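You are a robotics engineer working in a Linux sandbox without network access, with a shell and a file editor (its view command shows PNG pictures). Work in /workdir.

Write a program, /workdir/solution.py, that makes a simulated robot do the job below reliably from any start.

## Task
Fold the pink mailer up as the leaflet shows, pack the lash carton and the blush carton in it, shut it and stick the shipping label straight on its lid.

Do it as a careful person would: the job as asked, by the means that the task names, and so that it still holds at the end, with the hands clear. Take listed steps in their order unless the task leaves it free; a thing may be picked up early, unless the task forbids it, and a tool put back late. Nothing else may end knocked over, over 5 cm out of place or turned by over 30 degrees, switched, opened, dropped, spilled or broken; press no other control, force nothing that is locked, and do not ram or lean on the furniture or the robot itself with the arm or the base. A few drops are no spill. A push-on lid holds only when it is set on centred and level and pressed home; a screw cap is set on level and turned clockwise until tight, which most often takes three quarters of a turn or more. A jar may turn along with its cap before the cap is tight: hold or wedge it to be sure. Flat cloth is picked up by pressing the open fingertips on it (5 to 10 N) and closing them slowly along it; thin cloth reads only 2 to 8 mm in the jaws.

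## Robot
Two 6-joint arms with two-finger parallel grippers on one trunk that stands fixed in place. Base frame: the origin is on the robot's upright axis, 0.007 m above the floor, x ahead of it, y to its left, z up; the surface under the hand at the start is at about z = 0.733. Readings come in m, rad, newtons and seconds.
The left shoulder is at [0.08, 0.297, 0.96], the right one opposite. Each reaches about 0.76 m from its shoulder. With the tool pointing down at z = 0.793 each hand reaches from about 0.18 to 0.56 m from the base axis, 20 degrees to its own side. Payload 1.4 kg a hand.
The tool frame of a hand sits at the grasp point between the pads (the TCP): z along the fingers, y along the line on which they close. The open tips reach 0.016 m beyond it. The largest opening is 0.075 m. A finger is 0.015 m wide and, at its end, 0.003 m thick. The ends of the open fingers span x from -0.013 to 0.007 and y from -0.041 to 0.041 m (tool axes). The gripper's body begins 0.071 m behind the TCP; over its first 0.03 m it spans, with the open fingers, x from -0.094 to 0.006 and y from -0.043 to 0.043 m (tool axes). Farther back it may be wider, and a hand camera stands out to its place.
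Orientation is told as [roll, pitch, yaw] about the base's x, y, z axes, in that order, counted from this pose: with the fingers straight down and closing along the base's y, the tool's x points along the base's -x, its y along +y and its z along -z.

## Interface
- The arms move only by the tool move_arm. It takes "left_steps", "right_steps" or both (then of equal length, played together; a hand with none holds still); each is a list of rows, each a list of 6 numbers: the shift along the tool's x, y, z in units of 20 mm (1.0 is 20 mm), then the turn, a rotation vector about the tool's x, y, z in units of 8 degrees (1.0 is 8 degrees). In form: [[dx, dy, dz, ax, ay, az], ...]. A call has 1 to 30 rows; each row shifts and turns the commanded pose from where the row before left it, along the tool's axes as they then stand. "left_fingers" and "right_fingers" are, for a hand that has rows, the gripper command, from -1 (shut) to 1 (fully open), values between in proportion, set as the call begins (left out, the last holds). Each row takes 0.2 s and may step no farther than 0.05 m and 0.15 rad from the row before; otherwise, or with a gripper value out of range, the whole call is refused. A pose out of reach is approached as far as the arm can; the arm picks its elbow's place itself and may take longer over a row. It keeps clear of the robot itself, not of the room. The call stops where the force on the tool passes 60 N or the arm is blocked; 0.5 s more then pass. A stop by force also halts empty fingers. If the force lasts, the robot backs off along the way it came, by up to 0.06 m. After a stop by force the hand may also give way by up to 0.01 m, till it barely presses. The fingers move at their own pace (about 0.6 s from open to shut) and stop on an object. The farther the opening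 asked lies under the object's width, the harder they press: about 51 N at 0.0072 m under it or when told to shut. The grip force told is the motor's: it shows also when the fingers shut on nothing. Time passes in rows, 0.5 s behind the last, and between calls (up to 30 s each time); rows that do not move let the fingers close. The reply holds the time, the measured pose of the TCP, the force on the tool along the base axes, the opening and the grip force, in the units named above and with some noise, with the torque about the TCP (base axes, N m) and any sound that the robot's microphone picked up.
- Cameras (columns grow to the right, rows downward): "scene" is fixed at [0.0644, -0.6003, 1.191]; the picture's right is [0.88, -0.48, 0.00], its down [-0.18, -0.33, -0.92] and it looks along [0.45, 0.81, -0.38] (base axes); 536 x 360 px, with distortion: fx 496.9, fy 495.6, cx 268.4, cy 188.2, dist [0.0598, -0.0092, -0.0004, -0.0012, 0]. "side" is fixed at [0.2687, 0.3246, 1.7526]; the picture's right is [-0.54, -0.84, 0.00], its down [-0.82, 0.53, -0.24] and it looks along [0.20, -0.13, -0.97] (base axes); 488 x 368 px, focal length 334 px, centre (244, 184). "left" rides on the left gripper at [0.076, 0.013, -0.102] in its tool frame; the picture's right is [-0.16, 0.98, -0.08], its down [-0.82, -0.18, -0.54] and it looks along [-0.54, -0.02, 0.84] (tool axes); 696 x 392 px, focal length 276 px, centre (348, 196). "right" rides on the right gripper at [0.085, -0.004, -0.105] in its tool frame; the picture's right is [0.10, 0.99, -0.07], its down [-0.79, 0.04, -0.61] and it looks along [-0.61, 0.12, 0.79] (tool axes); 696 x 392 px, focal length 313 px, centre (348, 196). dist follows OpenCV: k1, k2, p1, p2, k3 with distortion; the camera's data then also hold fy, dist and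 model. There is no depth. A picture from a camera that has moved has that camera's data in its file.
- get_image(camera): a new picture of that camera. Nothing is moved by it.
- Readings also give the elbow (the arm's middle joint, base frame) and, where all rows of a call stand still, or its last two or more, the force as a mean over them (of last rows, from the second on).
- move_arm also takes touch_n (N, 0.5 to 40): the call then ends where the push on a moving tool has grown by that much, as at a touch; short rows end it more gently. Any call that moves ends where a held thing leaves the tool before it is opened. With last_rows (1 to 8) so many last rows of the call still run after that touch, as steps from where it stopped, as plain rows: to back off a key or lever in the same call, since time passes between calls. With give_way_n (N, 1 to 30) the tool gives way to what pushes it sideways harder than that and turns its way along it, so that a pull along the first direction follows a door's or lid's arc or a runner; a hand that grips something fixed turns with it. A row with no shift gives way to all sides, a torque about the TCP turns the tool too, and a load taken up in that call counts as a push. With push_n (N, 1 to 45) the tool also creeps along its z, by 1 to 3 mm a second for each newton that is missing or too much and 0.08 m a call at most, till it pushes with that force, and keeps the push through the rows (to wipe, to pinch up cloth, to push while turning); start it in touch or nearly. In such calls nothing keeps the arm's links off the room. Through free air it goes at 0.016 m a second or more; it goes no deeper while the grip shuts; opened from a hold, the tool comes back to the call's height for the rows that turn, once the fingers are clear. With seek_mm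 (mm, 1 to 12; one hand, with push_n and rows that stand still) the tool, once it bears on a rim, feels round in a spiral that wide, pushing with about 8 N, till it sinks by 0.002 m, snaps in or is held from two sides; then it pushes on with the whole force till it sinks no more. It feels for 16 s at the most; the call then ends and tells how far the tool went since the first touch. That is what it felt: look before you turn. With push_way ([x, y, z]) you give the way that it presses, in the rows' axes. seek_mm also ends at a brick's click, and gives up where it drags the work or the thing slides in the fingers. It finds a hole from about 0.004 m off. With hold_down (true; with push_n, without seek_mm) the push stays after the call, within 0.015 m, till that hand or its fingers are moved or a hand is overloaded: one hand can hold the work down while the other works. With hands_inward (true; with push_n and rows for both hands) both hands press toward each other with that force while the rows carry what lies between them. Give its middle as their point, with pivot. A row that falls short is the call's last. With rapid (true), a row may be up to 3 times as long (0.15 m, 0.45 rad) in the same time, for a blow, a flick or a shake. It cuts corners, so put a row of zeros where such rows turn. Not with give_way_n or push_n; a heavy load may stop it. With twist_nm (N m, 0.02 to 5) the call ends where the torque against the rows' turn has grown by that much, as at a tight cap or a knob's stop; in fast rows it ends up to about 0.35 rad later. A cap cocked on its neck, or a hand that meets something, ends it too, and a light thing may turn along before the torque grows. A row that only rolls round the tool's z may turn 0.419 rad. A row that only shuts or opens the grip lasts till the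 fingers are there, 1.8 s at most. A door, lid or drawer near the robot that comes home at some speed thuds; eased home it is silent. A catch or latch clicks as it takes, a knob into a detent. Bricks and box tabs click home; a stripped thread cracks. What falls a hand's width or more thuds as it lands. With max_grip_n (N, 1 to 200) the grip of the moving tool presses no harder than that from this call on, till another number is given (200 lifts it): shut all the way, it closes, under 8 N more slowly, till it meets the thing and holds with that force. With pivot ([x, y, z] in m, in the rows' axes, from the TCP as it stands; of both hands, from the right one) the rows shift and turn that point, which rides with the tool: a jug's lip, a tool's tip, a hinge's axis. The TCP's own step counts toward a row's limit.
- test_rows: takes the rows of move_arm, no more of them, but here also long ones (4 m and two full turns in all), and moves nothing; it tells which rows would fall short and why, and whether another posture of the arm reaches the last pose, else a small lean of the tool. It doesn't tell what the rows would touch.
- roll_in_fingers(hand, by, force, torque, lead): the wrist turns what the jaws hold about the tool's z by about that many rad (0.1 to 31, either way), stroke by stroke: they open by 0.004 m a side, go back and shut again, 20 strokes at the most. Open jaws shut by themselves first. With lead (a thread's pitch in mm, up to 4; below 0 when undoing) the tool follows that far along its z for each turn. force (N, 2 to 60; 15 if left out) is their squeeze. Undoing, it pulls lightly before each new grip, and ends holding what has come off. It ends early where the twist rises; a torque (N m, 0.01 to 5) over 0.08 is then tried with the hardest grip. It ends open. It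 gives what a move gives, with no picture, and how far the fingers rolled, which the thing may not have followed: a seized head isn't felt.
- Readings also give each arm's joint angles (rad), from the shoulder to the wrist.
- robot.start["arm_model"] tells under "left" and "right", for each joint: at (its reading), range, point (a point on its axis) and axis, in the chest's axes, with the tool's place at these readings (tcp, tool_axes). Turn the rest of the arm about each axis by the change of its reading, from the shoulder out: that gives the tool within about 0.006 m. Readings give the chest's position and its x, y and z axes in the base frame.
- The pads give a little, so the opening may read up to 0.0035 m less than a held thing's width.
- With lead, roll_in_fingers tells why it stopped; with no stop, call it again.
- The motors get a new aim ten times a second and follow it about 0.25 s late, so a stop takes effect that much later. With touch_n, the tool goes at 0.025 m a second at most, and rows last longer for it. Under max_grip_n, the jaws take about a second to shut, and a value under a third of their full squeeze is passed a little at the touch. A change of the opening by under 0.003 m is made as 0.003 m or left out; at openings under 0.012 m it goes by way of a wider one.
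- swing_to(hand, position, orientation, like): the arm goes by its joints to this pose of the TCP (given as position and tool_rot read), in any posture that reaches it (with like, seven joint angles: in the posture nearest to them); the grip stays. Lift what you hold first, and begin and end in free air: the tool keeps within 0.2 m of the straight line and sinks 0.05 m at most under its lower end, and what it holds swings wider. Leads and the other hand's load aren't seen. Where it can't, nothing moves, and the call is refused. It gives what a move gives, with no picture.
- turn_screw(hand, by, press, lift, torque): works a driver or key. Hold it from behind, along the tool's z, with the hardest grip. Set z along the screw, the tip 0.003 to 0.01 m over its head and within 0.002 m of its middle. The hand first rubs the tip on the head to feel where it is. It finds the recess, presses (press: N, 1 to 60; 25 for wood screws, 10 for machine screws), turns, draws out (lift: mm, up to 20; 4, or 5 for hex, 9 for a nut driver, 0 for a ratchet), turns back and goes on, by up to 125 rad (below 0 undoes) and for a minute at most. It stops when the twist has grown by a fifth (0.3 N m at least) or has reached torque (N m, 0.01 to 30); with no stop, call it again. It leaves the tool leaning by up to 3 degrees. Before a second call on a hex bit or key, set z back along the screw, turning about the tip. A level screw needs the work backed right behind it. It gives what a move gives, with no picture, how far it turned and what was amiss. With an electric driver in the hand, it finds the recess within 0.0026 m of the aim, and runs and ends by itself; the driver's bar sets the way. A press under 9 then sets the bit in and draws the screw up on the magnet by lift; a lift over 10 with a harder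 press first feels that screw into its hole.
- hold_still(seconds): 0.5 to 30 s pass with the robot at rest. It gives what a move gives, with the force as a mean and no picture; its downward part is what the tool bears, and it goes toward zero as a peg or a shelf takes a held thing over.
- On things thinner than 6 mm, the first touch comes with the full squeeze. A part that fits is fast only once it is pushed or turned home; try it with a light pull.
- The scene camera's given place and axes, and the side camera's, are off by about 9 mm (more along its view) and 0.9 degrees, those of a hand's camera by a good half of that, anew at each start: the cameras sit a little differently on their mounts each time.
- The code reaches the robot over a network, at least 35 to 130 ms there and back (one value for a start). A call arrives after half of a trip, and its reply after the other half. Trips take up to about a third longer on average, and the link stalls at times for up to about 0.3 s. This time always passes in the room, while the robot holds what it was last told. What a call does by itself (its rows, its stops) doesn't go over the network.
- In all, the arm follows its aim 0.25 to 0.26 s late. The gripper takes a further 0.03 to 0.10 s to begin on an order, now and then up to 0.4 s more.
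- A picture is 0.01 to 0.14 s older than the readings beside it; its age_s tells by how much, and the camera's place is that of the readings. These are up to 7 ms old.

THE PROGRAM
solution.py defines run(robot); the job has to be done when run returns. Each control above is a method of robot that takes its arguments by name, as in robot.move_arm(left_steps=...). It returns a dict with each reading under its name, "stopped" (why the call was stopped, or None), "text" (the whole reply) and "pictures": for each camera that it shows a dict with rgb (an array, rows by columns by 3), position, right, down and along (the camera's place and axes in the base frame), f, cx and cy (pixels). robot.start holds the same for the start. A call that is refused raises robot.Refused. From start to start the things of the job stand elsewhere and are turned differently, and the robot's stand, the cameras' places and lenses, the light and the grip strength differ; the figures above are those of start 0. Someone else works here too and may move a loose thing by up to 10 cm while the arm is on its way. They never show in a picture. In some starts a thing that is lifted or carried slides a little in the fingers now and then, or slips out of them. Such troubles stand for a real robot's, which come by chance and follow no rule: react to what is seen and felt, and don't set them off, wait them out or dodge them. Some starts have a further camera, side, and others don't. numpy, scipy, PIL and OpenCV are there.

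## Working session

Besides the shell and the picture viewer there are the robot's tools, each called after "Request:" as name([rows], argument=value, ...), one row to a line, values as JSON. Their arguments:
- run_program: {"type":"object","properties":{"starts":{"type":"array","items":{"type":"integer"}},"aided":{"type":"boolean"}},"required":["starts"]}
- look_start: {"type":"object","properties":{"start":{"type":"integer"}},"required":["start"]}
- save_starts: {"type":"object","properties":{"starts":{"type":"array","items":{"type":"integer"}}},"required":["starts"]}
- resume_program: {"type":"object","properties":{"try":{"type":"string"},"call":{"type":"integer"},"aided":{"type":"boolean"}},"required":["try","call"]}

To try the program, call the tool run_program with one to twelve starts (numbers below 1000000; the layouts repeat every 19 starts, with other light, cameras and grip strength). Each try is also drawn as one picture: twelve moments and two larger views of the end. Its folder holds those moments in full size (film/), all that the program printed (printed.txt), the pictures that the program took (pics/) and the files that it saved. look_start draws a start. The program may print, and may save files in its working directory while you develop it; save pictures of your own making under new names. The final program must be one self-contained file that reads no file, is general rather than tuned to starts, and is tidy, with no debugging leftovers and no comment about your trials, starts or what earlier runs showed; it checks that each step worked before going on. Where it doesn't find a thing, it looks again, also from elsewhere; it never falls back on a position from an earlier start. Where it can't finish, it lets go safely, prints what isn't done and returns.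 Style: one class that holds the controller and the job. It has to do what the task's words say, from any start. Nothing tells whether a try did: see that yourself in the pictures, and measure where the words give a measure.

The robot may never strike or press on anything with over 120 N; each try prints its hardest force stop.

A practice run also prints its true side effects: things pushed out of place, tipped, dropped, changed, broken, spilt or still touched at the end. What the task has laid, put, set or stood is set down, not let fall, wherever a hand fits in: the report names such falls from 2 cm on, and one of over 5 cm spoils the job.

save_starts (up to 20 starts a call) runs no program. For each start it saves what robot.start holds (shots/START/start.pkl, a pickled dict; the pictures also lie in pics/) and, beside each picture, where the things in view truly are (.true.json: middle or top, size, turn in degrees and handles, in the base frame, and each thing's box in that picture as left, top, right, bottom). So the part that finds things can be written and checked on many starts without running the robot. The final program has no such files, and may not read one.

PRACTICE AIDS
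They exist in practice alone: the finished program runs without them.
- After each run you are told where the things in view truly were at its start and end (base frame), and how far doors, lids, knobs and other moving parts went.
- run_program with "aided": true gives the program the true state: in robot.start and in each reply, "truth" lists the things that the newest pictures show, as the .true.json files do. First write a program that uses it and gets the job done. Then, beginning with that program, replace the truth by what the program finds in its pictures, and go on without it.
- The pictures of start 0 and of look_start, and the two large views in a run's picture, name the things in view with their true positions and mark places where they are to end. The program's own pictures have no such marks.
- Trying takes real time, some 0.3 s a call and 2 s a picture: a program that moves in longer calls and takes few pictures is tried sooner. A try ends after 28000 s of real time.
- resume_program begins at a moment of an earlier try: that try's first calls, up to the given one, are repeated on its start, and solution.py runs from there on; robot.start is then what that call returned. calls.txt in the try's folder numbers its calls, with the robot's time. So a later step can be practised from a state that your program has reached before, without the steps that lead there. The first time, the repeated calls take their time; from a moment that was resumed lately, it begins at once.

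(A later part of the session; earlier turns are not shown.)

```bash
cd /workdir && cat src/f_lid.py
```

```text
    # ---------------------------------------------------------------- the lid

    def over_tray(self, hand):
        """A path point from which the hand can come down on the open lid."""
        return self.near(hand, (-170, 10, 220), slant(35, 10), (-1, 0, 0))

    def turn_wing(self, hand):
        """Pinches a wing, pulls the lid upright by it and bends it so that it stays half way in."""
        def point(lid, angle, back=0, pull=0):
            along = turn(1, (11 - angle / 10) * DEG) @ slant(90, -35)
            return self.near(hand, (-108, 184, CARD / 2) - back * along, along, push=(0, -pull, 0),
                             on=self.panel("left wing", lid=lid, wing=angle))

        lid, wing = self.angles["lid"], self.angles[hand + " wing"]
        self.go(hand, [self.aside(hand), point(lid, wing, 75), point(lid, wing)], 44, speed=200); status(self, "astride", hand); snap(self, "t")
        self.grip_card(hand, "lid's wing")
        if lid < -6:
            self.go(hand, [point(lid / 2, wing, 0, 2)] + [point(14, 20, 0, 3)] * 2); status(self, "upright", hand)
        self.go(hand, [point(0, angle) for angle in (35, 60, 85, 102)]); status(self, "turned", hand); snap(self, "t f")
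        self.go(hand, [point(0, 80), point(0, 60), point(0, 50, 70)], 44); status(self, "off", hand)
        self.angles["lid"] = 0

    def fold_wing(self, hand, jaws):
        """Pushes a wing on round with one finger and narrows the jaws over it and the lid; it springs back square."""
        def point(angle, push=0, gap=3, radius=39, width=66):
            frame = self.panel("left wing", lid=self.angles["lid"] + 2.5 * push * np.cos(angle * DEG), wing=angle)
            place = carry(frame, (-87.2 - radius, 172 + angle / 17, -gap))
            return self.near(hand, place, slant(42, 0), (1, 0, 0), push * frame[:3, 2], (0, width / 2, 0))

        half_round = self.near(hand, (-190, 20, 130), slant(45, 0))
        self.go(hand, [half_round, point(20, 0, 16, 80), point(40, 0, 8, 28)], 66, speed=200); status(self, "at", hand); snap(self, "t")
        self.go(hand, [point(54, 0.5, 3, 29), point(70, 3, 3, 32), point(90, 3.3, 3, 34)], speed=100); status(self, 90, hand); snap(self, "t")
        self.go(hand, [point(115, 3.3, 3, 35), point(135, 3.3, 3, 37)], speed=100); status(self, 135, hand); snap(self, "t f")
        path = [point(angle, 0, 2, 38, width) for angle, width in [(135, 50), (145, 26)] + [(165, 14)] * 3]
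        self.go(hand, path, jaws, squeeze=200); status(self, 170, hand); snap(self, "t")
        path = [path[-1], point(150, 0, 2, 34, 36), point(120, 0, 2, 34), point(80, 0, 40, 34)]
        self.go(hand, path + [half_round, self.aside(hand)], 66); status(self, "off", hand)

    def fold_tuck(self, hand):
        """Pinches the tuck flap on the upright lid and bends it so that it stays half way in."""
        def point(angle, lid, back=0):
            along = slant(90, -65)
            return self.near(hand, (-55, 258, CARD / 2) - back * along, along, (-1, 0, 0),
                             on=self.panel("tuck", lid=lid, tuck=angle))

        above = self.near(hand, (-115, carry(self.panel("lid"), (0, 270, 0))[1], 215), slant(30, 0), (-1, 0, 0))
        self.go(hand, [self.over_tray(hand), above, point(0, self.angles["lid"])], 36, speed=200); status(self, "at", hand)
        self.grip_card(hand, "tuck flap")
        self.go(hand, [point(angle, -5) for angle in (20, 45, 70, 92)]); status(self, 90, hand)
        self.go(hand, [point(70, -3), point(45, 0)]); status(self, 45, hand)
        self.go(hand, [point(45, 0, back) for back in (0, 0, 50)], 36); status(self, "off", hand)

    def lower_lid(self):
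        """Pushes the lid down with its tuck flap outside, so that it stays half shut."""
        def point(lid, up=0, press=0):
            place = carry(self.panel("tuck", lid=lid), (-10, 250, 0)) + [0, 20, up]
            return self.near("left", place, slant(35, 0), (-1, 0, 0), (0, 0, -press))

        lid = self.angles["lid"]
        self.go("left", [self.over_tray("left"), point(lid, 45)], 40, speed=200); status(self, "over", "left")
        self.go("left", [point(lid, 3)] + [point(angle, 0, 1.8) for angle in np.linspace(lid + 12, 80, 5)], speed=100); status(self, 80, "left")
        self.go("left", [point(50), point(45, 40)]); status(self, "off", "left")

    def horn(self, y, z, pitch, push=(0, 0, 0)):
        """The path point at which the back of a left finger, with the jaws 60 mm open, faces the tuck flap."""
        return self.near("left", (20, y, z), slant(pitch, 90) + [0.6, 0, 0], (-1, 0, 0), push, (0, -30, 0))

    def behind(self, x=-12, y=64.5, z=33, push=0):
        """The path point at which the right hand backs the mailer's back wall."""
        return self.near("right", (x, y, z), slant(58, 0), push=(0, -push, 0), at=(-25, y, 55))

    def hook_tuck(self):
        """Bends the tuck flap in by its edge with a left finger, which ends between it and the front wall."""
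        def bend(lid, tuck, pitch, force):
            """Pushes the flap's edge toward the lid's hinge; tells by how much the finger fell short."""
            edge = carry(self.panel("tuck", lid=lid, tuck=tuck), (0, 286, 0))
            push = force * unit([0, 56.5, 57] - edge)
            self.move(speed=60, left=[self.horn(edge[1] - 5.5, edge[2] - 18, pitch, push)],
                      right=[self.behind(push=0.9 * push[1])]); status(self, f"bend {tuck} {force:.1f}", "left", "right"); snap(self, "L", 1.5)
            return -self.lag("left") @ self.box[:3, 1]

        lid, tuck = self.angles["lid"], self.angles["tuck"]
        _, y, z = carry(self.panel("tuck"), (0, 286, 0))
        self.move(fingers={"left": 60, "right": 46}, speed=200,
                  left=[self.horn(y - 24, z + 25, 0)] * 2 + [self.horn(y - 22, z - 18, -8)],
                  right=[self.behind(-130, 74, 120), self.behind(-30, 74, 50), self.behind()])
        self.settle(*SIDE); status(self, "behind", *SIDE)
        force = 0
        for *step, more in ((lid, tuck + 12, -8, 1.2), (lid / 2 + 21, 78, -6, 0.8), (41, 98, -2, 0.5),
                            (43, 112, 4, 0.3), (50, 112, 10, 0), (58, 112, 18, 0)):
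            force = np.clip(force + more + 0.08 * bend(*step, force + more), 0, 4.5)
        self.move(speed=60, left=[self.horn(-43, 40, 24, (0, force, -1.5))] * 2, right=[self.behind(push=0.9 * force)])
        self.move(left=[self.horn(-47, 40, 24)], right=[self.behind()]); status(self, "hooked", *SIDE); snap(self, "L", 1.5)

    def tuck_in(self):
        """Pushes the lid down with the right fingertips; the left finger serves as a shoehorn and slides out flat."""
        def point(lid, up=0, press=0):
            place = carry(self.panel("lid", lid=lid), (-42, 181, 0)) + [0, 0, up]
            return self.near("right", place, slant(45, -10), (-1, 0, 0), (0, press * (lid - 76) / 30, -press))

        self.go("right", [self.behind(y=84), self.behind(-70, 80, 135), point(55, 35)], 0, speed=200); status(self, "above", *SIDE)
        self.go("right", [point(58, 3), point(62, 0, 6)], speed=60)
        for press in (17, 25):
            self.go("right", [point(70, 0, press)] * 2, speed=60); status(self, f"in{press}", *SIDE); snap(self, "L f", 1.2)
            if self.lag("right")[2] < -1:
                break
        self.move(speed=60, left=[self.horn(-47, 52, 52)], right=[point(74, 0, 6)]); status(self, "turn", *SIDE)
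        self.move(speed=60, left=[self.horn(-59, 66, 52), self.horn(-85, 95, 52)], right=[point(82, 0, 10)]); status(self, "out", *SIDE)
        self.move(speed=100, left=[self.shifted("left", (-60, -10, 30))], right=[point(85, 0, 8)])
        self.go("right", [point(85), point(85, 40)]); status(self, "shut", *SIDE)

    def on_top(self, hand, x, y, up, press=0):
        """The path point at which shut fingertips press on the shut lid."""
        return self.near(hand, (x, y, LID_TOP + up), slant(25, 0), (-1, 0, 0), (0, 0, -press))

    def press_lid(self):
        """Presses the lid home and holds it there until its crease has set."""
        point = partial(self.on_top, "right", -30, -22)
        self.go("right", [point(45), point(0), point(0, 14)], 0, speed=100)
        self.wait(7); status(self, "held", "right")
        height = self.place_of("right")[2]
        self.go("right", [point(0), point(70)]); status(self, "off", "right")
        require(abs(height - LID_TOP) < 10, "the lid did not go down")
```

```bash
cd /workdir && cat src/b_core.py && cat src/h_job.py
```

```text
class MailerJob:
    """The controller of both arms and the job that they do."""

    def __init__(self, robot):
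        self.robot = robot
        self.reading = robot.start
        self.clicked = False  # whether a click has been heard since a side was begun

        self.aim = {hand: self.read_tool(hand) for hand in SIDE}  # the tool poses last commanded
        self.goal = {hand: (self.aim[hand] @ pose(TIP), SLACK) for hand in SIDE}  # the path points behind them
        self.load = {hand: SLACK for hand in SIDE}  # each hand's own push, without what it meets the other's with
        self.errors = {hand: np.zeros(12) for hand in SIDE}  # each arm's calibration
        self.trim = {hand: np.zeros(6) for hand in SIDE}  # the joints' corrections for friction and weight
        self.adrift = set()  # the hands whose commands a stop has reset
        self.way_back = {}  # the paths on which hands put back what they carry

        pictures = robot.start["pictures"]
        self.mount = {hand: invert(self.aim[hand]) @ camera_pose(pictures[hand]) for hand in SIDE}
        self.fixed_eye = {name: camera_pose(pictures[name]) for name in pictures if name not in SIDE}
        self.colours = {}  # how the table and the card look to each camera in use
        self.unhidden = {}  # the pixels of the hands' cameras that the open fingers leave free

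        self.table = 740.0  # the table's height, measured in the calibration
        self.corner = None  # the frame at the table's near left corner
        self.middle = 0.0  # the y about which the hands look round
        self.box = pose((400, 0, self.table))  # the mailer's frame
        self.held = self.box  # that frame as it was when a hand took the front wall
        self.angles = dict.fromkeys(PANELS, 0.0)
        self.rolled = set()  # the sides that are locked
        self.places = {}  # the mailer's frame for each stage
        self.cartons = {}  # each carton's frame and size
        self.label = None  # the label's frame on its feeder

    # ---------------------------------------------------------------- readings

    def read_tool(self, hand):
        """The tool's pose as the motors read it."""
        rot = Rotation.from_euler("xyz", self.reading[hand + "_tool_rot"]).as_matrix() @ DOWN
        return pose(1000 * np.asarray(self.reading[hand + "_position"]), rot)

    def read_joints(self, hand):
        """The arm's joint angles as the motors read them."""
        return arm_joints(hand, self.read_tool(hand))[0]

    def tool(self, hand):
        """The tool's pose, corrected for the arm's errors and for how it gives under a push."""
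        joints = self.read_joints(hand)
        if self.goal[hand][1].any():
            joints -= GIVE * (arm_joints(hand, self.aim[hand])[0] - self.trim[hand] - joints)
        return true_tool(hand, joints, self.errors[hand])

    def tip(self, hand):
        """The pose of the point midway between the fingertips."""
        return self.tool(hand) @ pose(TIP)

    def opening(self, hand):
        """How far the jaws are open."""
        return 1000 * self.reading[hand + "_gripper_width"]

    def look(self, camera):
        """A view: a new picture with its camera's corrected pose."""
        view = dict(self.robot.get_image(camera=camera)["pictures"][camera], name=camera)
        if camera in SIDE:
            view.update(joints=self.read_joints(camera), eye=self.tool(camera) @ self.mount[camera])
        else:
            view.update(eye=self.fixed_eye[camera])
        return view

    # ---------------------------------------------------------------- motion

    def motor_joints(self, hand, tip):
        """The joint readings at which the fingertips truly have this pose."""
        wanted = tip @ pose(-TIP)
        target = arm_joints(hand, wanted)[0]
        joints = target
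        for _ in range(2):
            joints = joints + target - arm_joints(hand, true_tool(hand, joints, self.errors[hand]))[0]
        return joints

    def command(self, hand, tip, push):
        """The tool pose to ask for, so that the soft arm has its fingertips at tip while they push with push."""
        possible = within_reach(hand, tip, self.read_joints(hand))
        gap = invert(tip) @ possible
        if np.linalg.norm(gap[:3, 3]) > 10 or np.linalg.norm(to_rotvec(gap[:3, :3])) > 0.5:
            raise RuntimeError(f"the {hand} hand can't reach {tip[:3, 3].round()}")
        bent(self, hand, gap)
        joints = self.motor_joints(hand, possible)
        frames = arm_frames(hand, joints)
        strain = joint_torques(frames, tip[:3, 3], *push) * (1 + GIVE) / STIFFNESS
        lead = np.linalg.norm((arm_frames(hand, joints + strain)[6] - frames[6])[:3, 3])
        joints += self.trim[hand] + strain * MOST_LEAD / max(lead, MOST_LEAD)
        frames = arm_frames(hand, np.clip(joints, LOW + 0.04, HIGH - 0.04))
        for _ in range(2):
            frames[6] = pose((max(0, 3 - body_gap(frames)), 0, 0)) @ frames[6]
        return frames[6]

    def braced(self, hand, tip, push):
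        """The path point at which a hand that holds the mailer down meets the other hand's sideways push."""
        here, force = self.goal[hand][0], -0.8 * push[0] * [1, 1, 0]
        twist = np.cross((tip - here)[:3, 3], force) * [0, 0, self.opening(hand) > 1]
        return here, self.load[hand] + [force, twist]

    def move(self, fingers=None, speed=150, squeeze=None, **paths):
        """Takes the hands together through lists of (fingertip pose, push), at most at speed in mm/s.

        A hand that has no list and holds the mailer down pushes back against the other.
        """
        self.load.update({hand: path[-1][1] for hand, path in paths.items()})
        for hand in set(SIDE) - set(paths):
            if self.load[hand][0, 2] < 0.1 - HOLD and self.goal[hand][0][2, 3] < self.table + 60:
                paths[hand] = [self.braced(hand, *point) for point in paths[OTHER[hand]]]
        stops = {hand: [] for hand in paths}
        for index in range(max(map(len, paths.values()))):
            goals = {hand: path[min(index, len(path) - 1)] for hand, path in paths.items()}
            count = 1
            for hand, (tip, push) in goals.items():
                step = invert(self.goal[hand][0]) @ tip
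                count = max(count, np.linalg.norm(step[:3, 3]) / (0.2 * speed),
                            np.linalg.norm(to_rotvec(step[:3, :3])) / 0.125,
                            np.linalg.norm(push[0] - self.goal[hand][1][0]) / 6)
            count = int(np.ceil(count))
            for hand, (tip, push) in goals.items():
                start, load = self.goal[hand]
                stops[hand] += [self.command(hand, on_the_way(hand, start, tip, share), load + (push - load) * share)
                                for share in np.arange(1, count + 1) / count]
                self.goal[hand] = (tip, push)
        options = {hand + "_fingers": width / 37.5 - 1 for hand, width in (fingers or {}).items()}
        self.send(stops, options if squeeze is None else dict(options, max_grip_n=squeeze))

    def go(self, hand, path, width=None, **options):
        """Takes one hand through path points, its jaws going to a width as it sets out."""
        self.move(fingers=None if width is None else {hand: width}, **options, **{hand: path})

    def send(self, stops, options):
        """Turns commanded tool poses into rows and plays them; a call that ends as the jaws' load gives way goes on."""
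        rows, served = {hand: [] for hand in stops}, []
        for index, aims in enumerate(zip(*stops.values())):
            steps = [invert(self.aim[hand]) @ aim for hand, aim in zip(stops, aims)]
            count = int(max(max(np.linalg.norm(s[:3, 3]) / 48, np.linalg.norm(to_rotvec(s[:3, :3])) / 0.147)
                            for s in steps)) + 1
            served += [index] * count
            for hand, aim, step in zip(stops, aims, steps):
                spin = to_rotvec(step[:3, :3]) / count
                rows[hand] += [np.r_[from_rotvec(-i * spin) @ step[:3, 3] / count / 20, spin / (8 * DEG)].tolist()
                               for i in range(count)]
                self.aim[hand] = aim
        for first in range(0, len(served), 30):
            self.note(self.robot.move_arm(**{h + "_steps": r[first:first + 30] for h, r in rows.items()}, **options))
            row = self.harmless_end({hand: steps[first:] for hand, steps in rows.items()})
            if row is not None:
                return self.send({hand: aims[served[first + row]:] for hand, aims in stops.items()}, options)
            self.check_call()

    def harmless_end(self, rows):
        """The index of the row at which the last call ended early although it may go on, or None.

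        That is so where the jaws' load gave way, and where a hand that stands still has been twisted by the work.
        """
        slip = re.search(r"row (\d+).*left the tool", self.reading["stopped"] or "")
        twist = re.search(r"(\w+) hand out of reach.*row (\d+):.*posture; short by 0.0 m", self.reading["text"])
        if twist and not np.any(np.round(rows[twist[1]][int(twist[2]) - 1], 3)):
            self.aim[twist[1]], self.adrift = self.read_tool(twist[1]), set(SIDE)
            return int(twist[2]) - 1
        return int(slip[1]) - 1 if slip else None

    def wait(self, seconds):
        """Lets time pass while the hands keep their places and pushes."""
        self.note(self.robot.hold_still(seconds=seconds))
        self.check_call()

    def check_call(self):
        """Raises an error if the last call was stopped or fell short; the hands' goals are then where they are."""
        stopped = self.reading["stopped"]
        hands = [hand for hand in SIDE if stopped or hand + " hand out of reach" in self.reading["text"]]
        for hand in hands:
            self.aim[hand], self.adrift = self.read_tool(hand), set(SIDE)
            self.goal[hand], self.trim[hand], self.load[hand] = (self.tip(hand), SLACK), np.zeros(6), SLACK
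        require(not hands, stopped or "a place was out of reach")

    def travel(self, width, points):
        """Takes empty hands to path points in free air, where they drop their corrections and get back in step."""
        self.trim.update({hand: np.zeros(6) for hand in points})
        self.move(fingers=dict.fromkeys(points, width), speed=220, **{hand: [point] for hand, point in points.items()})
        for hand in self.adrift & set(points):
            self.anchor(hand)

    def anchor(self, hand):
        """In free air, brings the arm's own command back in step with the aim; a stop leaves them apart."""
        place, rot = self.aim[hand][:3, 3] / 1000, Rotation.from_matrix(self.aim[hand][:3, :3] @ DOWN).as_euler("xyz")
        with suppress(self.robot.Refused):
            self.note(self.robot.swing_to(hand=hand, position=place.tolist(), orientation=rot.tolist(),
                                          like=list(self.reading[hand + "_joint angles"])))
            self.adrift.remove(hand)

    def note(self, reply):
        """Takes in a call's reply; a stop has set both arms' commands to where they stood."""
        self.reading = reply
        self.clicked |= "click" in reply["text"]
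        if reply["stopped"]:
            self.aim, self.adrift = {hand: self.read_tool(hand) for hand in SIDE}, set(SIDE)

    def settle(self, *hands, within=1.0):
        """In free air, corrects the commands for what friction and weight keep the hands from their goals."""
        for _ in range(3):
            off = [h for h in hands if np.linalg.norm(self.tip(h)[:3, 3] - self.goal[h][0][:3, 3]) > within]
            if not off:
                break
            for hand in off:
                miss = self.motor_joints(hand, self.goal[hand][0]) - self.read_joints(hand)
                self.trim[hand] = np.clip(self.trim[hand] + 0.8 * miss, -0.04, 0.04)
            self.move(**{hand: [self.goal[hand]] for hand in off})


    # ---------------------------------------------------------------- the job, stage by stage

    def survey(self):
        """Calibrates on the blank, finds the table and the things on it, and plans where to work."""
        self.look_round(self.calibrate())
        self.find_label()
        self.plan_places(); dprint({k: v[:2, 3].round().tolist() for k, v in self.places.items()}, self.corner[:2, 3])

    def lay_out(self):
        """Moves the cartons out of the way and slides the blank to where both hands reach it."""
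        self.clear_room()
        self.locate(SIDE)
        self.bring_blank()

    def raise_walls(self):
        """Creases the front and back walls so that they stay up."""
        angles = self.angles
        if max(angles["front"], angles["back"]) < 12:
            self.bring_blank()
            self.bend_back_wall(self.places["walls"])
            self.locate(["left"], {"back": 22, "left back ear": 22})
            require(angles["back"] >= 12, "the back wall stayed flat")
        if angles["front"] < 20:
            self.raise_front_wall()
        else:
            self.take_front_wall("right", partial(self.on_front_wall, "right", max(40, angles["front"])))
        self.crease_front_wall()
        self.take_wing()
        self.crease_back_wall()
        self.leave_front_wall("right")
        self.locate(SIDE, {"front": 61, "back": 90, "lid": -32,
                           "left back ear": -41, "right back ear": -41, "left front ear": 16})
        require(angles["front"] > 40 and angles["back"] > 70, "a wall sprang back too far")

    def build_side(self, hand):
        """Folds a side's ears in, raises its outer wall, rolls the inner wall over them and locks it."""
        angles, outer, inner = self.angles, hand + " outer", hand + " inner"
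        self.hold_front_wall(OTHER[hand], self.places[hand])
        self.locate([hand])
        if angles[outer] < 75:
            self.clicked = False
            for berth, wall in product((0, 4, 8), ("back", "front")):
                if angles[f"{hand} {wall} ear"] < 68:
                    self.fold_ear(hand, wall, berth)
                    self.locate([hand], {f"{hand} {wall} ear": 85})
            require(min(angles[hand + " back ear"], angles[hand + " front ear"]) >= 62, "an ear sprang back too far")
            if angles[outer] < 28:
                if not self.rolled:
                    self.straighten_back_wall(hand)
                self.lift_side(hand)
                self.locate([hand], {outer: 44, inner: 0})
                require(angles[outer] >= 28, "the outer wall stayed down")
            self.roll_side(hand)
            self.lock_side(hand)
        for tries in range(3):
            self.locate([hand], {outer: 90, inner: 86})
            require(angles[outer] >= 75, "the inner wall did not lock")
            self.press_ridge(hand)
            if self.clicked:
                break
            require(tries < 2, "the tabs did not click home")
            self.lock_side(hand, from_above=True)
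        self.leave_front_wall(OTHER[hand])
        self.locate(SIDE, {outer: 90, inner: 90})
        require(angles[outer] >= 75, "the side came open again")
        loose = set(self.loose_creases()) | {hand + " top"}
        self.rolled.add(hand)
        angles.update(dict.fromkeys(loose - set(self.loose_creases()), 90))

    def pack(self):
        """Lays both cartons in the tray where the lid's flaps pass them."""
        self.go("right", [self.near("right", (-260, -80, 150), slant(20, 25), slant(90, -120))])
        shifts = dict.fromkeys(CARTONS, 0)
        for _ in range(12):
            self.look_into_tray()
            name = next((name for name in CARTONS if self.jut(name) > 1 + 1.5 * shifts[name]), None)
            if name is None:
                return self.locate(SIDE)
            if self.in_tray(self.cartons[name][0]):
                self.shift_carton(name)
                shifts[name] += 1
            else:
                self.bring_carton(name)
        raise RuntimeError("a carton is not in its place in the tray")

    def bend_flaps(self, hand):
        """Folds the lid's wing on a hand's side; the right hand then creases the tuck flap too."""
        angles, wing = self.angles, hand + " wing"
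        self.hold_front_wall(OTHER[hand], self.places["lid"] if hand == "left" else None)
        self.locate([hand])
        if angles[wing] < 40:
            self.turn_wing(hand)
        for least, jaws in ((83, 14), (82, 12), (80, 0)):
            if angles[wing] < least:
                self.fold_wing(hand, jaws)
                self.locate([hand], {wing: 85})
        require(angles[wing] >= 80, "the wing sprang back too far")
        if hand == "right":
            self.fold_tuck(hand)
        self.leave_front_wall(OTHER[hand])
        self.locate(SIDE, {"lid": 0, "tuck": 44} if hand == "right" else ())
        require(hand == "left" or angles["tuck"] > 25, "the tuck flap sprang back too far")

    def shut(self):
        """Lowers the lid, tucks its flap in behind the front wall and presses it home."""
        if self.angles["lid"] < 30:
            self.lower_lid()
            self.locate(SIDE, {"lid": 43, "tuck": self.angles["tuck"]})
        if self.angles["lid"] < 66:
            self.hook_tuck()
            self.tuck_in()
            self.locate(SIDE, {"lid": 88, "tuck": 90})
            require(self.angles["lid"] >= 66, "the tuck flap did not stay in")
        self.press_lid()
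        self.angles["tuck"] = 90
        self.locate(SIDE, {"lid": 90})
        require(self.angles["lid"] > 87.5, "the lid is not home")

    def stick_label(self):
        """Takes the label off its feeder and sticks it on the middle of the lid."""
        if not self.label_on_lid():
            lid, rake = self.take_label()
            self.lay_label(self.line_label_up(lid, rake), rake)
        self.dab_label()
        require(self.label_on_lid(), "the label does not lie straight on the lid")

    def back_off(self):
        """Puts back what a hand carries, lets go of the mailer and takes both hands clear."""
        for hand in sorted(SIDE, key=lambda name: -self.load[name][0, 2]):
            with suppress(RuntimeError, self.robot.Refused):
                if hand in self.way_back:
                    self.go(hand, self.rise(hand, 90) + self.way_back.pop(hand), speed=100)
            with suppress(RuntimeError, self.robot.Refused):
                here = self.tip(hand)
                self.go(hand, [(here, SLACK)] * 3, min(75, self.opening(hand) + 30))
                self.go(hand, [(here @ pose((0, 0, -45)), SLACK)])
            with suppress(RuntimeError, self.robot.Refused):
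                self.go(hand, self.rise(hand))
            with suppress(RuntimeError, self.robot.Refused):
                self.go(hand, [self.stand_by(hand)])

    def stages(self):
        """The job's stages in their order, by name."""
        return {"finding the things": self.survey,
                "laying the blank out": self.lay_out,
                "raising the front and back walls": self.raise_walls,
                "folding the right side": partial(self.build_side, "right"),
                "folding the left side": partial(self.build_side, "left"),
                "packing the cartons": self.pack,
                "folding the left wing": partial(self.bend_flaps, "left"),
                "folding the right wing and the tuck flap": partial(self.bend_flaps, "right"),
                "shutting the lid": self.shut,
                "sticking the label on": self.stick_label}

    def attempt(self, name, stage):
        """Does a stage and tells whether it worked; after a trouble it backs off, looks anew and tries again."""
        for tries in range(4):
            try:
                if tries and self.places:
                    self.locate(SIDE, self.angles)
                stage()
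                return True
            except (RuntimeError, self.robot.Refused) as trouble:
                print(f"Trouble while {name}: {trouble}."); troubled(self)
                self.back_off()
        return False

    def work(self):
        """Does the whole job and prints how it ended."""
        stages = self.stages()
        for index, (name, stage) in enumerate(stages.items()):
            if not self.attempt(name, stage):
                print("Not done: " + ", ".join(list(stages)[index:]) + ".")
                return
        print("The mailer is folded, packed, shut and labelled.")
```

```bash
cd /workdir && cat src/e_fold.py | head -150 && grep -n "def locate" -A60 src/c_track.py | head -120
```

```text
    # ---------------------------------------------------------------- path points on the mailer

    def near(self, hand, place, along, camera=(0, -1, 0), push=(0, 0, 0), pad=(0, 0, 0), on=BASE, at=None):
        """A path point in the mailer's frame, given for the left hand and mirrored for the right.

        pad leads from place to the middle of the jaws; on is a panel's frame that carries it all along.
        """
        mirror = np.diag([SIDE[hand], 1, 1])
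        flip = mirror @ on[:3, :3]
        rot = aimed(flip @ along, flip @ camera)
        shift = rot[:, 1] * np.sign(rot[:, 1] @ flip @ pad) * np.linalg.norm(pad)
        at = None if at is None else mirror @ at
        return spot(self.box, mirror @ carry(on, place) + shift, rot, mirror @ push, at)

    def panel(self, name, **angles):
        """A panel's frame in the mailer's, with some creases at other angles; wing stands for the left wing."""
        return folded({**self.angles, **angles, "left wing": angles.get("wing", 0)})[name]

    def place_of(self, hand):
        """Where a hand's fingertips are in the mailer's frame, mirrored for the right hand."""
        return carry(invert(self.box), self.tip(hand)[:3, 3]) * [SIDE[hand], 1, 1]

    def lag(self, hand):
        """How far a hand's fingertips are from their goal, along the base's axes."""
        return (self.tip(hand) - self.goal[hand][0])[:3, 3]

    def shifted(self, hand, by=(0, 0, 0)):
        """The path point, without a push, that lies by so much (mailer's axes, mirrored) from the hand's goal."""
        return pose(self.box[:3, :3] @ (np.array([SIDE[hand], 1, 1]) * by)) @ self.goal[hand][0], SLACK

    def rise(self, hand, height=110):
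        """Path points that take the load off a hand and raise it clear of the walls."""
        return [self.shifted(hand), self.shifted(hand, (0, -10, max(0, height - self.place_of(hand)[2])))]

    def aside(self, hand):
        """A path point beside the tray from which the hand can go in clear of the open lid."""
        return self.near(hand, (-180, -50, 120), slant(40, 0), (-1, -0.4, 0))

    def let_go(self, hand, back, width=30):
        """Takes the load off a hand, opens it to width and draws it back."""
        if self.load[hand].any():
            self.go(hand, [self.shifted(hand)])
        self.go(hand, [self.shifted(hand)] * 2 + [self.shifted(hand, back)], width)

    def grip(self, hand, force=200):
        """Shuts the jaws where they are; gives the width of what they hold."""
        for _ in range(3):
            self.go(hand, [self.goal[hand]] * (2 if force > 50 else 4), 0, squeeze=force)
            if self.reading[hand + "_finger_force"] > 1.2:
                break
        return self.opening(hand)

    def grip_card(self, hand, name):
        """Shuts the jaws and makes sure that they hold card."""
        require(1 < self.grip(hand) < 12, f"the {hand} hand missed the {name}")

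    # ---------------------------------------------------------------- the front and back walls

    def on_floor(self, y, z, press=0):
        """A path point for the right hand over the middle line of the mailer's floor."""
        return self.near("right", (0, y, z), slant(32, 2), slant(90, -192), (0, 0, -press))

    def hold_floor(self, y):
        """Presses the mailer's floor on the table with the right hand's shut fingers."""
        self.go("right", [self.on_floor(y, z) for z in (60, 10, 4)] + [self.on_floor(y, 4, 25)], 0, speed=200); status(self, "hold", "right")

    def round_ear(self, y, pitch, radius, angle, lean, inward=0, lift=0, pad=0, z=0):
        """A path point for the left hand on an arc about the crease of a left ear whose wall lies flat."""
        c, s = np.cos(angle * DEG), np.sin(angle * DEG)
        return self.near("left", (-95 - radius * c, y, z + radius * s), slant(lean, 0) + [0, pitch, 0],
                         push=(inward * c + lift * s, 0, lift * c - inward * s), pad=(pad, 0, 0))

    def prise_ear(self, y, push):
        """Runs the shut fingers along the table against a flat ear's edge and bends it up, so that it stays ajar."""
        arc = partial(self.round_ear, y, 0)
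        self.go("left", [arc(EAR + 8, 0, 3, z=z) for z in (60, 8)], 0, speed=200)
        path = [arc(EAR + off, 0, 3, inward, lift)
                for off, inward, lift in ((8, 0, -4), (8, 0, -4), (4, 3, -4), (0, push + 0.5, -4), (0, push, -1))]
        path += [arc(EAR, angle, 3 - 0.4 * angle, push, 1.6 * min(1, angle / 13))
                 for angle in 46 * np.array([0, 0.1, 0.25, 0.5, 0.75, 1])]
        self.go("left", path, speed=100); status(self, "V", "left")
        self.go("left", [arc(EAR + 2, 40, -10), arc(EAR + 20, 30, 5)], 0)

    def pinch_ear(self, y, pitch):
        """Gets a finger under an ear that is ajar and pinches it; tells whether it is in the jaws."""
        arc = partial(self.round_ear, y, pitch, pad=15)
        self.go("left", [arc(EAR + 20, 16, 35), arc(EAR + 12, 0, 48, z=10)], 30); status(self, "before", "left")
        self.go("left", [arc(EAR - 10, 0, 48, 1, z=9)], speed=60); status(self, "in", "left")
        self.go("left", [arc(EAR - 14, 28, 48, 2, 1), arc(EAR - 26, 42, 48, 1, 1)], speed=80); status(self, "under", "left")
        self.go("left", [arc(EAR - 26, 42, 48, pad=0)], 0, speed=40, squeeze=200); status(self, "grip", "left")
        return self.opening("left") > 1

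    def take_ear(self, wall, pitch):
        """Pinches a wall's left ear; gives a function for path points that swing the wall."""
        way = PANELS[wall][1][1]
        for push in (5.8, 7, 8, 7):
            self.prise_ear(82 * way, push)
            if self.pinch_ear(90 * way, pitch):
                break
            self.let_go("left", (-40, 0, 50))
            self.locate(["left"], {f"left {wall} ear": 0})
        else:
            raise RuntimeError(f"the {wall} wall's ear could not be pinched")
        grasp = invert(self.box) @ self.tip("left")

        def point(angle, push=(0, 0, 0), back=0):
            tip = folded({wall: angle})[wall] @ grasp @ pose((0, 0, -back))
            return spot(self.box, tip[:3, 3], tip[:3, :3], push)

        return point

    def on_front_wall(self, hand, angle, push=(0, 0, 0), back=0, lift=0, x=-45, lean=30, draw=1 / 3, at=None):
        """The path point at which a hand has the front wall between its jaws."""
        along = slant(90, 90 - lean)
        return self.near(hand, (x, -82.5, CARD / 2) - back * along, along, (-1, 0, 0), push,
                         on=pose((0, -lift * draw, lift)) @ folded({"front": angle})["front"], at=at)

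    def on_wing(self, wall, lid=0, push=(0, 0, 0), depth=0, lift=0, tilt=0, dip=30, rake=11, gap=0, at=None):
        """The path point at which the left hand has the lid's wing in its jaws; the floor tilts on its front edge."""
        frame = pose((0, -56.5 - lift / 3, lift), turn(0, tilt * DEG)) @ pose((0, 56.5, 0))
        frame = frame @ folded({"back": wall - tilt, "lid": lid})["lid"]
        along = turn(1, rake * DEG) @ slant(90, -dip)
        place = (-96, 184, CARD / 2) + depth * along
        return self.near("left", place, along, push=push, pad=(0, 0, gap / 2), on=frame, at=at)

    def bend_back_wall(self, target):
        """Bends the back wall up a little by its left ear, and draws the blank by that ear to a pose."""
        self.hold_floor(30)
        ear = self.take_ear("back", -0.2)
        self.go("left", [ear(15, (0, -0.5, 2)), ear(35, (0, -1, 1.5)), ear(58, (0, -1, 1)), ear(58, (0, 0, -3))]); status(self, 58, "left"); snap(self, "l")
        self.go("left", [ear(30, (0, 0, -1))])

        self.go("right", [self.on_floor(30, 4), self.on_floor(30, 60)], speed=200); status(self, "free", "left")
        self.box = target
        self.move(speed=120, left=[ear(30)], right=[self.on_floor(-36, 60)])
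        trim = self.trim["left"]
        self.settle("left", within=3); status(self, "drawn", "left")
        self.hold_floor(-36)
        self.trim["left"] = trim
        self.go("left", [ear(30, back=back) for back in (0, 0, 0, 50)], 26); status(self, "off", "left")

    def raise_front_wall(self):
        """Pulls the front wall up by its left ear and takes it over with the right hand."""
        if not self.load["right"].any():
            self.hold_floor(-36)
        ear, wall = self.take_ear("front", 0.45), partial(self.on_front_wall, "right")
        self.go("left", [ear(15, (0, 0.5, 2)), ear(32, (0, 1, 1.5)), ear(52, (0, 1, 1)), ear(52, (0, 0, -3))]); status(self, 50, "left")
        self.go("right", self.rise("right", 80) + [wall(56, back=66)], 31, speed=200); status(self, "over", "left")
        self.go("right", [wall(50, back=55), wall(50)], speed=60); snap(self, "f")
        self.grip_card("right", "front wall"); status(self, "pinch", "right")
100:    def locate(self, hands, expected=()):
101-        """Lets hands stand by and measures the mailer's pose and some creases, given with their expected angles.
102-
103-        Where that doesn't explain the pictures, it searches widely and for all creases.
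104-        """
105-        self.travel(0, {hand: self.stand_by(hand) for hand in hands})
106-        self.angles.update(expected)
107-        loose = self.loose_creases()
108-        names = [name for name in loose if name in expected or (name in ("back", "lid") and self.angles["back"] > 50)]
109-        views = [self.evidence(self.look(camera)) for camera in self.colours]
110-        doubt = self.fit_mailer(views, names); seen(self, doubt, names)
111-        if doubt > 0.08:
112-            doubt = self.fit_mailer(views, loose, widely=True); seen(self, doubt, loose)
113-        require(doubt < 0.15, "the mailer was lost from sight")
114-
115-    def loose_creases(self):
116-        """The creases that the rolled sides don't hold."""
117-        return [name for name in list(PANELS)[1:] if "top" not in name
118-                and ("wing" in name or name.split()[0] not in self.rolled)
119-                and not (self.rolled and name in ("front", "back"))]
```

```bash
cd /workdir && cat tu.sh && ./tu.sh runs/138* | cut -c1-230 | head -90
```

```text
#!/bin/bash
for r in "$@"; do echo "-- $r"; H='lbe|lfe|rbe|rfe|lo|ro|lt|rt|li|ri|liw|llw|low|lwt|riw|rlw|row|rwt|bw' ./sh.sh $(basename $r) 90 | grep -E "${G:-hooked|in[0-9]|turn|out|shut|TROU|!}" | sed -E 's/ w[0-9.]+//g'; done
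-- runs/138_start1027
541 hooked l[-1 1 -3] r[1 2 -1] box[2 1 0] -2 fw=90 l=60 tf=116
546 in17 l[-3 -3 -6] r[5 -4 -8] box[7 3 0] -8 fw=84 l=89 tf=102
549 turn l[-4 -10 1] r[4 -10 -3] box[6 -10 0] -4 fw=87 l=87 tf=127
552 out l[2 3 -3] r[7 -4 -2] box[6 -7 0] -3 fw=89 l=92 tf=88
556 shut l[2 2 -1] r[1 -1 -1] box[6 -7 0] -3 fw=89 l=92 tf=88
-- runs/138_start1032
554 hooked l[1 1 -2] r[0 1 -1] box[3 3 0] -2 fw=90 l=60 tf=116
559 in17 l[-1 -4 -6] r[4 3 -7] box[4 3 0] -5 fw=84 l=89 tf=101
562 turn l[-1 -12 0] r[2 -7 -6] box[4 -11 0] -2 fw=85 l=87 tf=124
565 out l[4 3 -3] r[2 -5 3] box[3 -11 0] -3 fw=89 l=89 tf=124
569 shut l[3 2 0] r[-1 -2 -5] box[3 -11 0] -3 fw=89 l=85 tf=93
-- runs/138_start1035
524 hooked l[0 3 1] r[0 3 1] box[2 3 0] -3 fw=89 l=58 tf=114
529 in17 l[-2 -3 -3] r[4 -9 -6] box[11 -0 0] -12 fw=86 l=85 tf=108
532 turn l[-3 -15 2] r[5 -15 -2] box[7 -16 0] -5 fw=86 l=83 tf=119
535 out l[-13 -1 -23] r[-10 -24 9] box[-7 -43 8] -1 tilt8 fw=84 l=92 tf=110
539 shut l[1 0 -1] r[2 -1 -3] box[-26 -71 0] -11 fw=89 l=81 tf=96
-- runs/138_start1036
528 hooked l[-1 0 -2] r[1 2 -1] box[-2 3 0] -3 fw=89 l=61 tf=114
533 in17 l[-3 -5 -5] r[5 -10 -9] box[7 1 0] -11 fw=86 l=85 tf=107
536 turn l[-5 -20 1] r[3 -21 -3] box[0 -21 0] -3 fw=86 l=82 tf=121
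539 out l[-12 -6 -24] r[-7 -17 5] box[-11 -46 7] 2 tilt7 fw=84 l=89 tf=112
543 shut l[2 3 2] r[0 0 -5] box[-4 -14 0] 2 fw=89 l=84 tf=95
-- runs/138_start1039
487 hooked l[3 3 1] r[0 2 -1] box[0 4 0] -2 fw=90 l=59 tf=114
492 in17 l[-1 -5 -4] r[9 -7 -13] box[7 3 0] -9 fw=84 l=91 tf=102
495 turn l[-3 -14 1] r[7 -15 -7] box[4 -12 0] -3 fw=86 l=88 tf=126
498 out l[2 2 -1] r[9 -12 0] box[4 -12 0] -3 fw=89 l=89 tf=127
502 shut l[4 2 1] r[1 0 -2] box[-2 -3 0] -2 fw=89 l=87 tf=93 BENT{'l': 3}
-- runs/138_start1040
536 hooked l[-1 -1 -3] r[0 0 -3] box[-1 -2 0] -2 fw=90 l=58 tf=116
541 in17 l[-2 -4 -5] r[2 6 2] box[0 -1 0] -4 fw=86 l=80 tf=108
544 in25 l[-2 -6 -6] r[3 5 -10] box[0 -1 0] -4 fw=84 l=92 tf=99
547 turn l[-4 -18 0] r[1 -6 -4] box[-1 -19 0] -1 fw=84 l=86 tf=118
550 out l[-13 -3 -23] r[-14 -19 12] box[-14 -46 7] 1 tilt7 fw=84 l=89 tf=110
554 shut l[-3 0 -3] r[-1 -5 -5] box[-10 -38 0] 4 fw=89 l=92 tf=88
```

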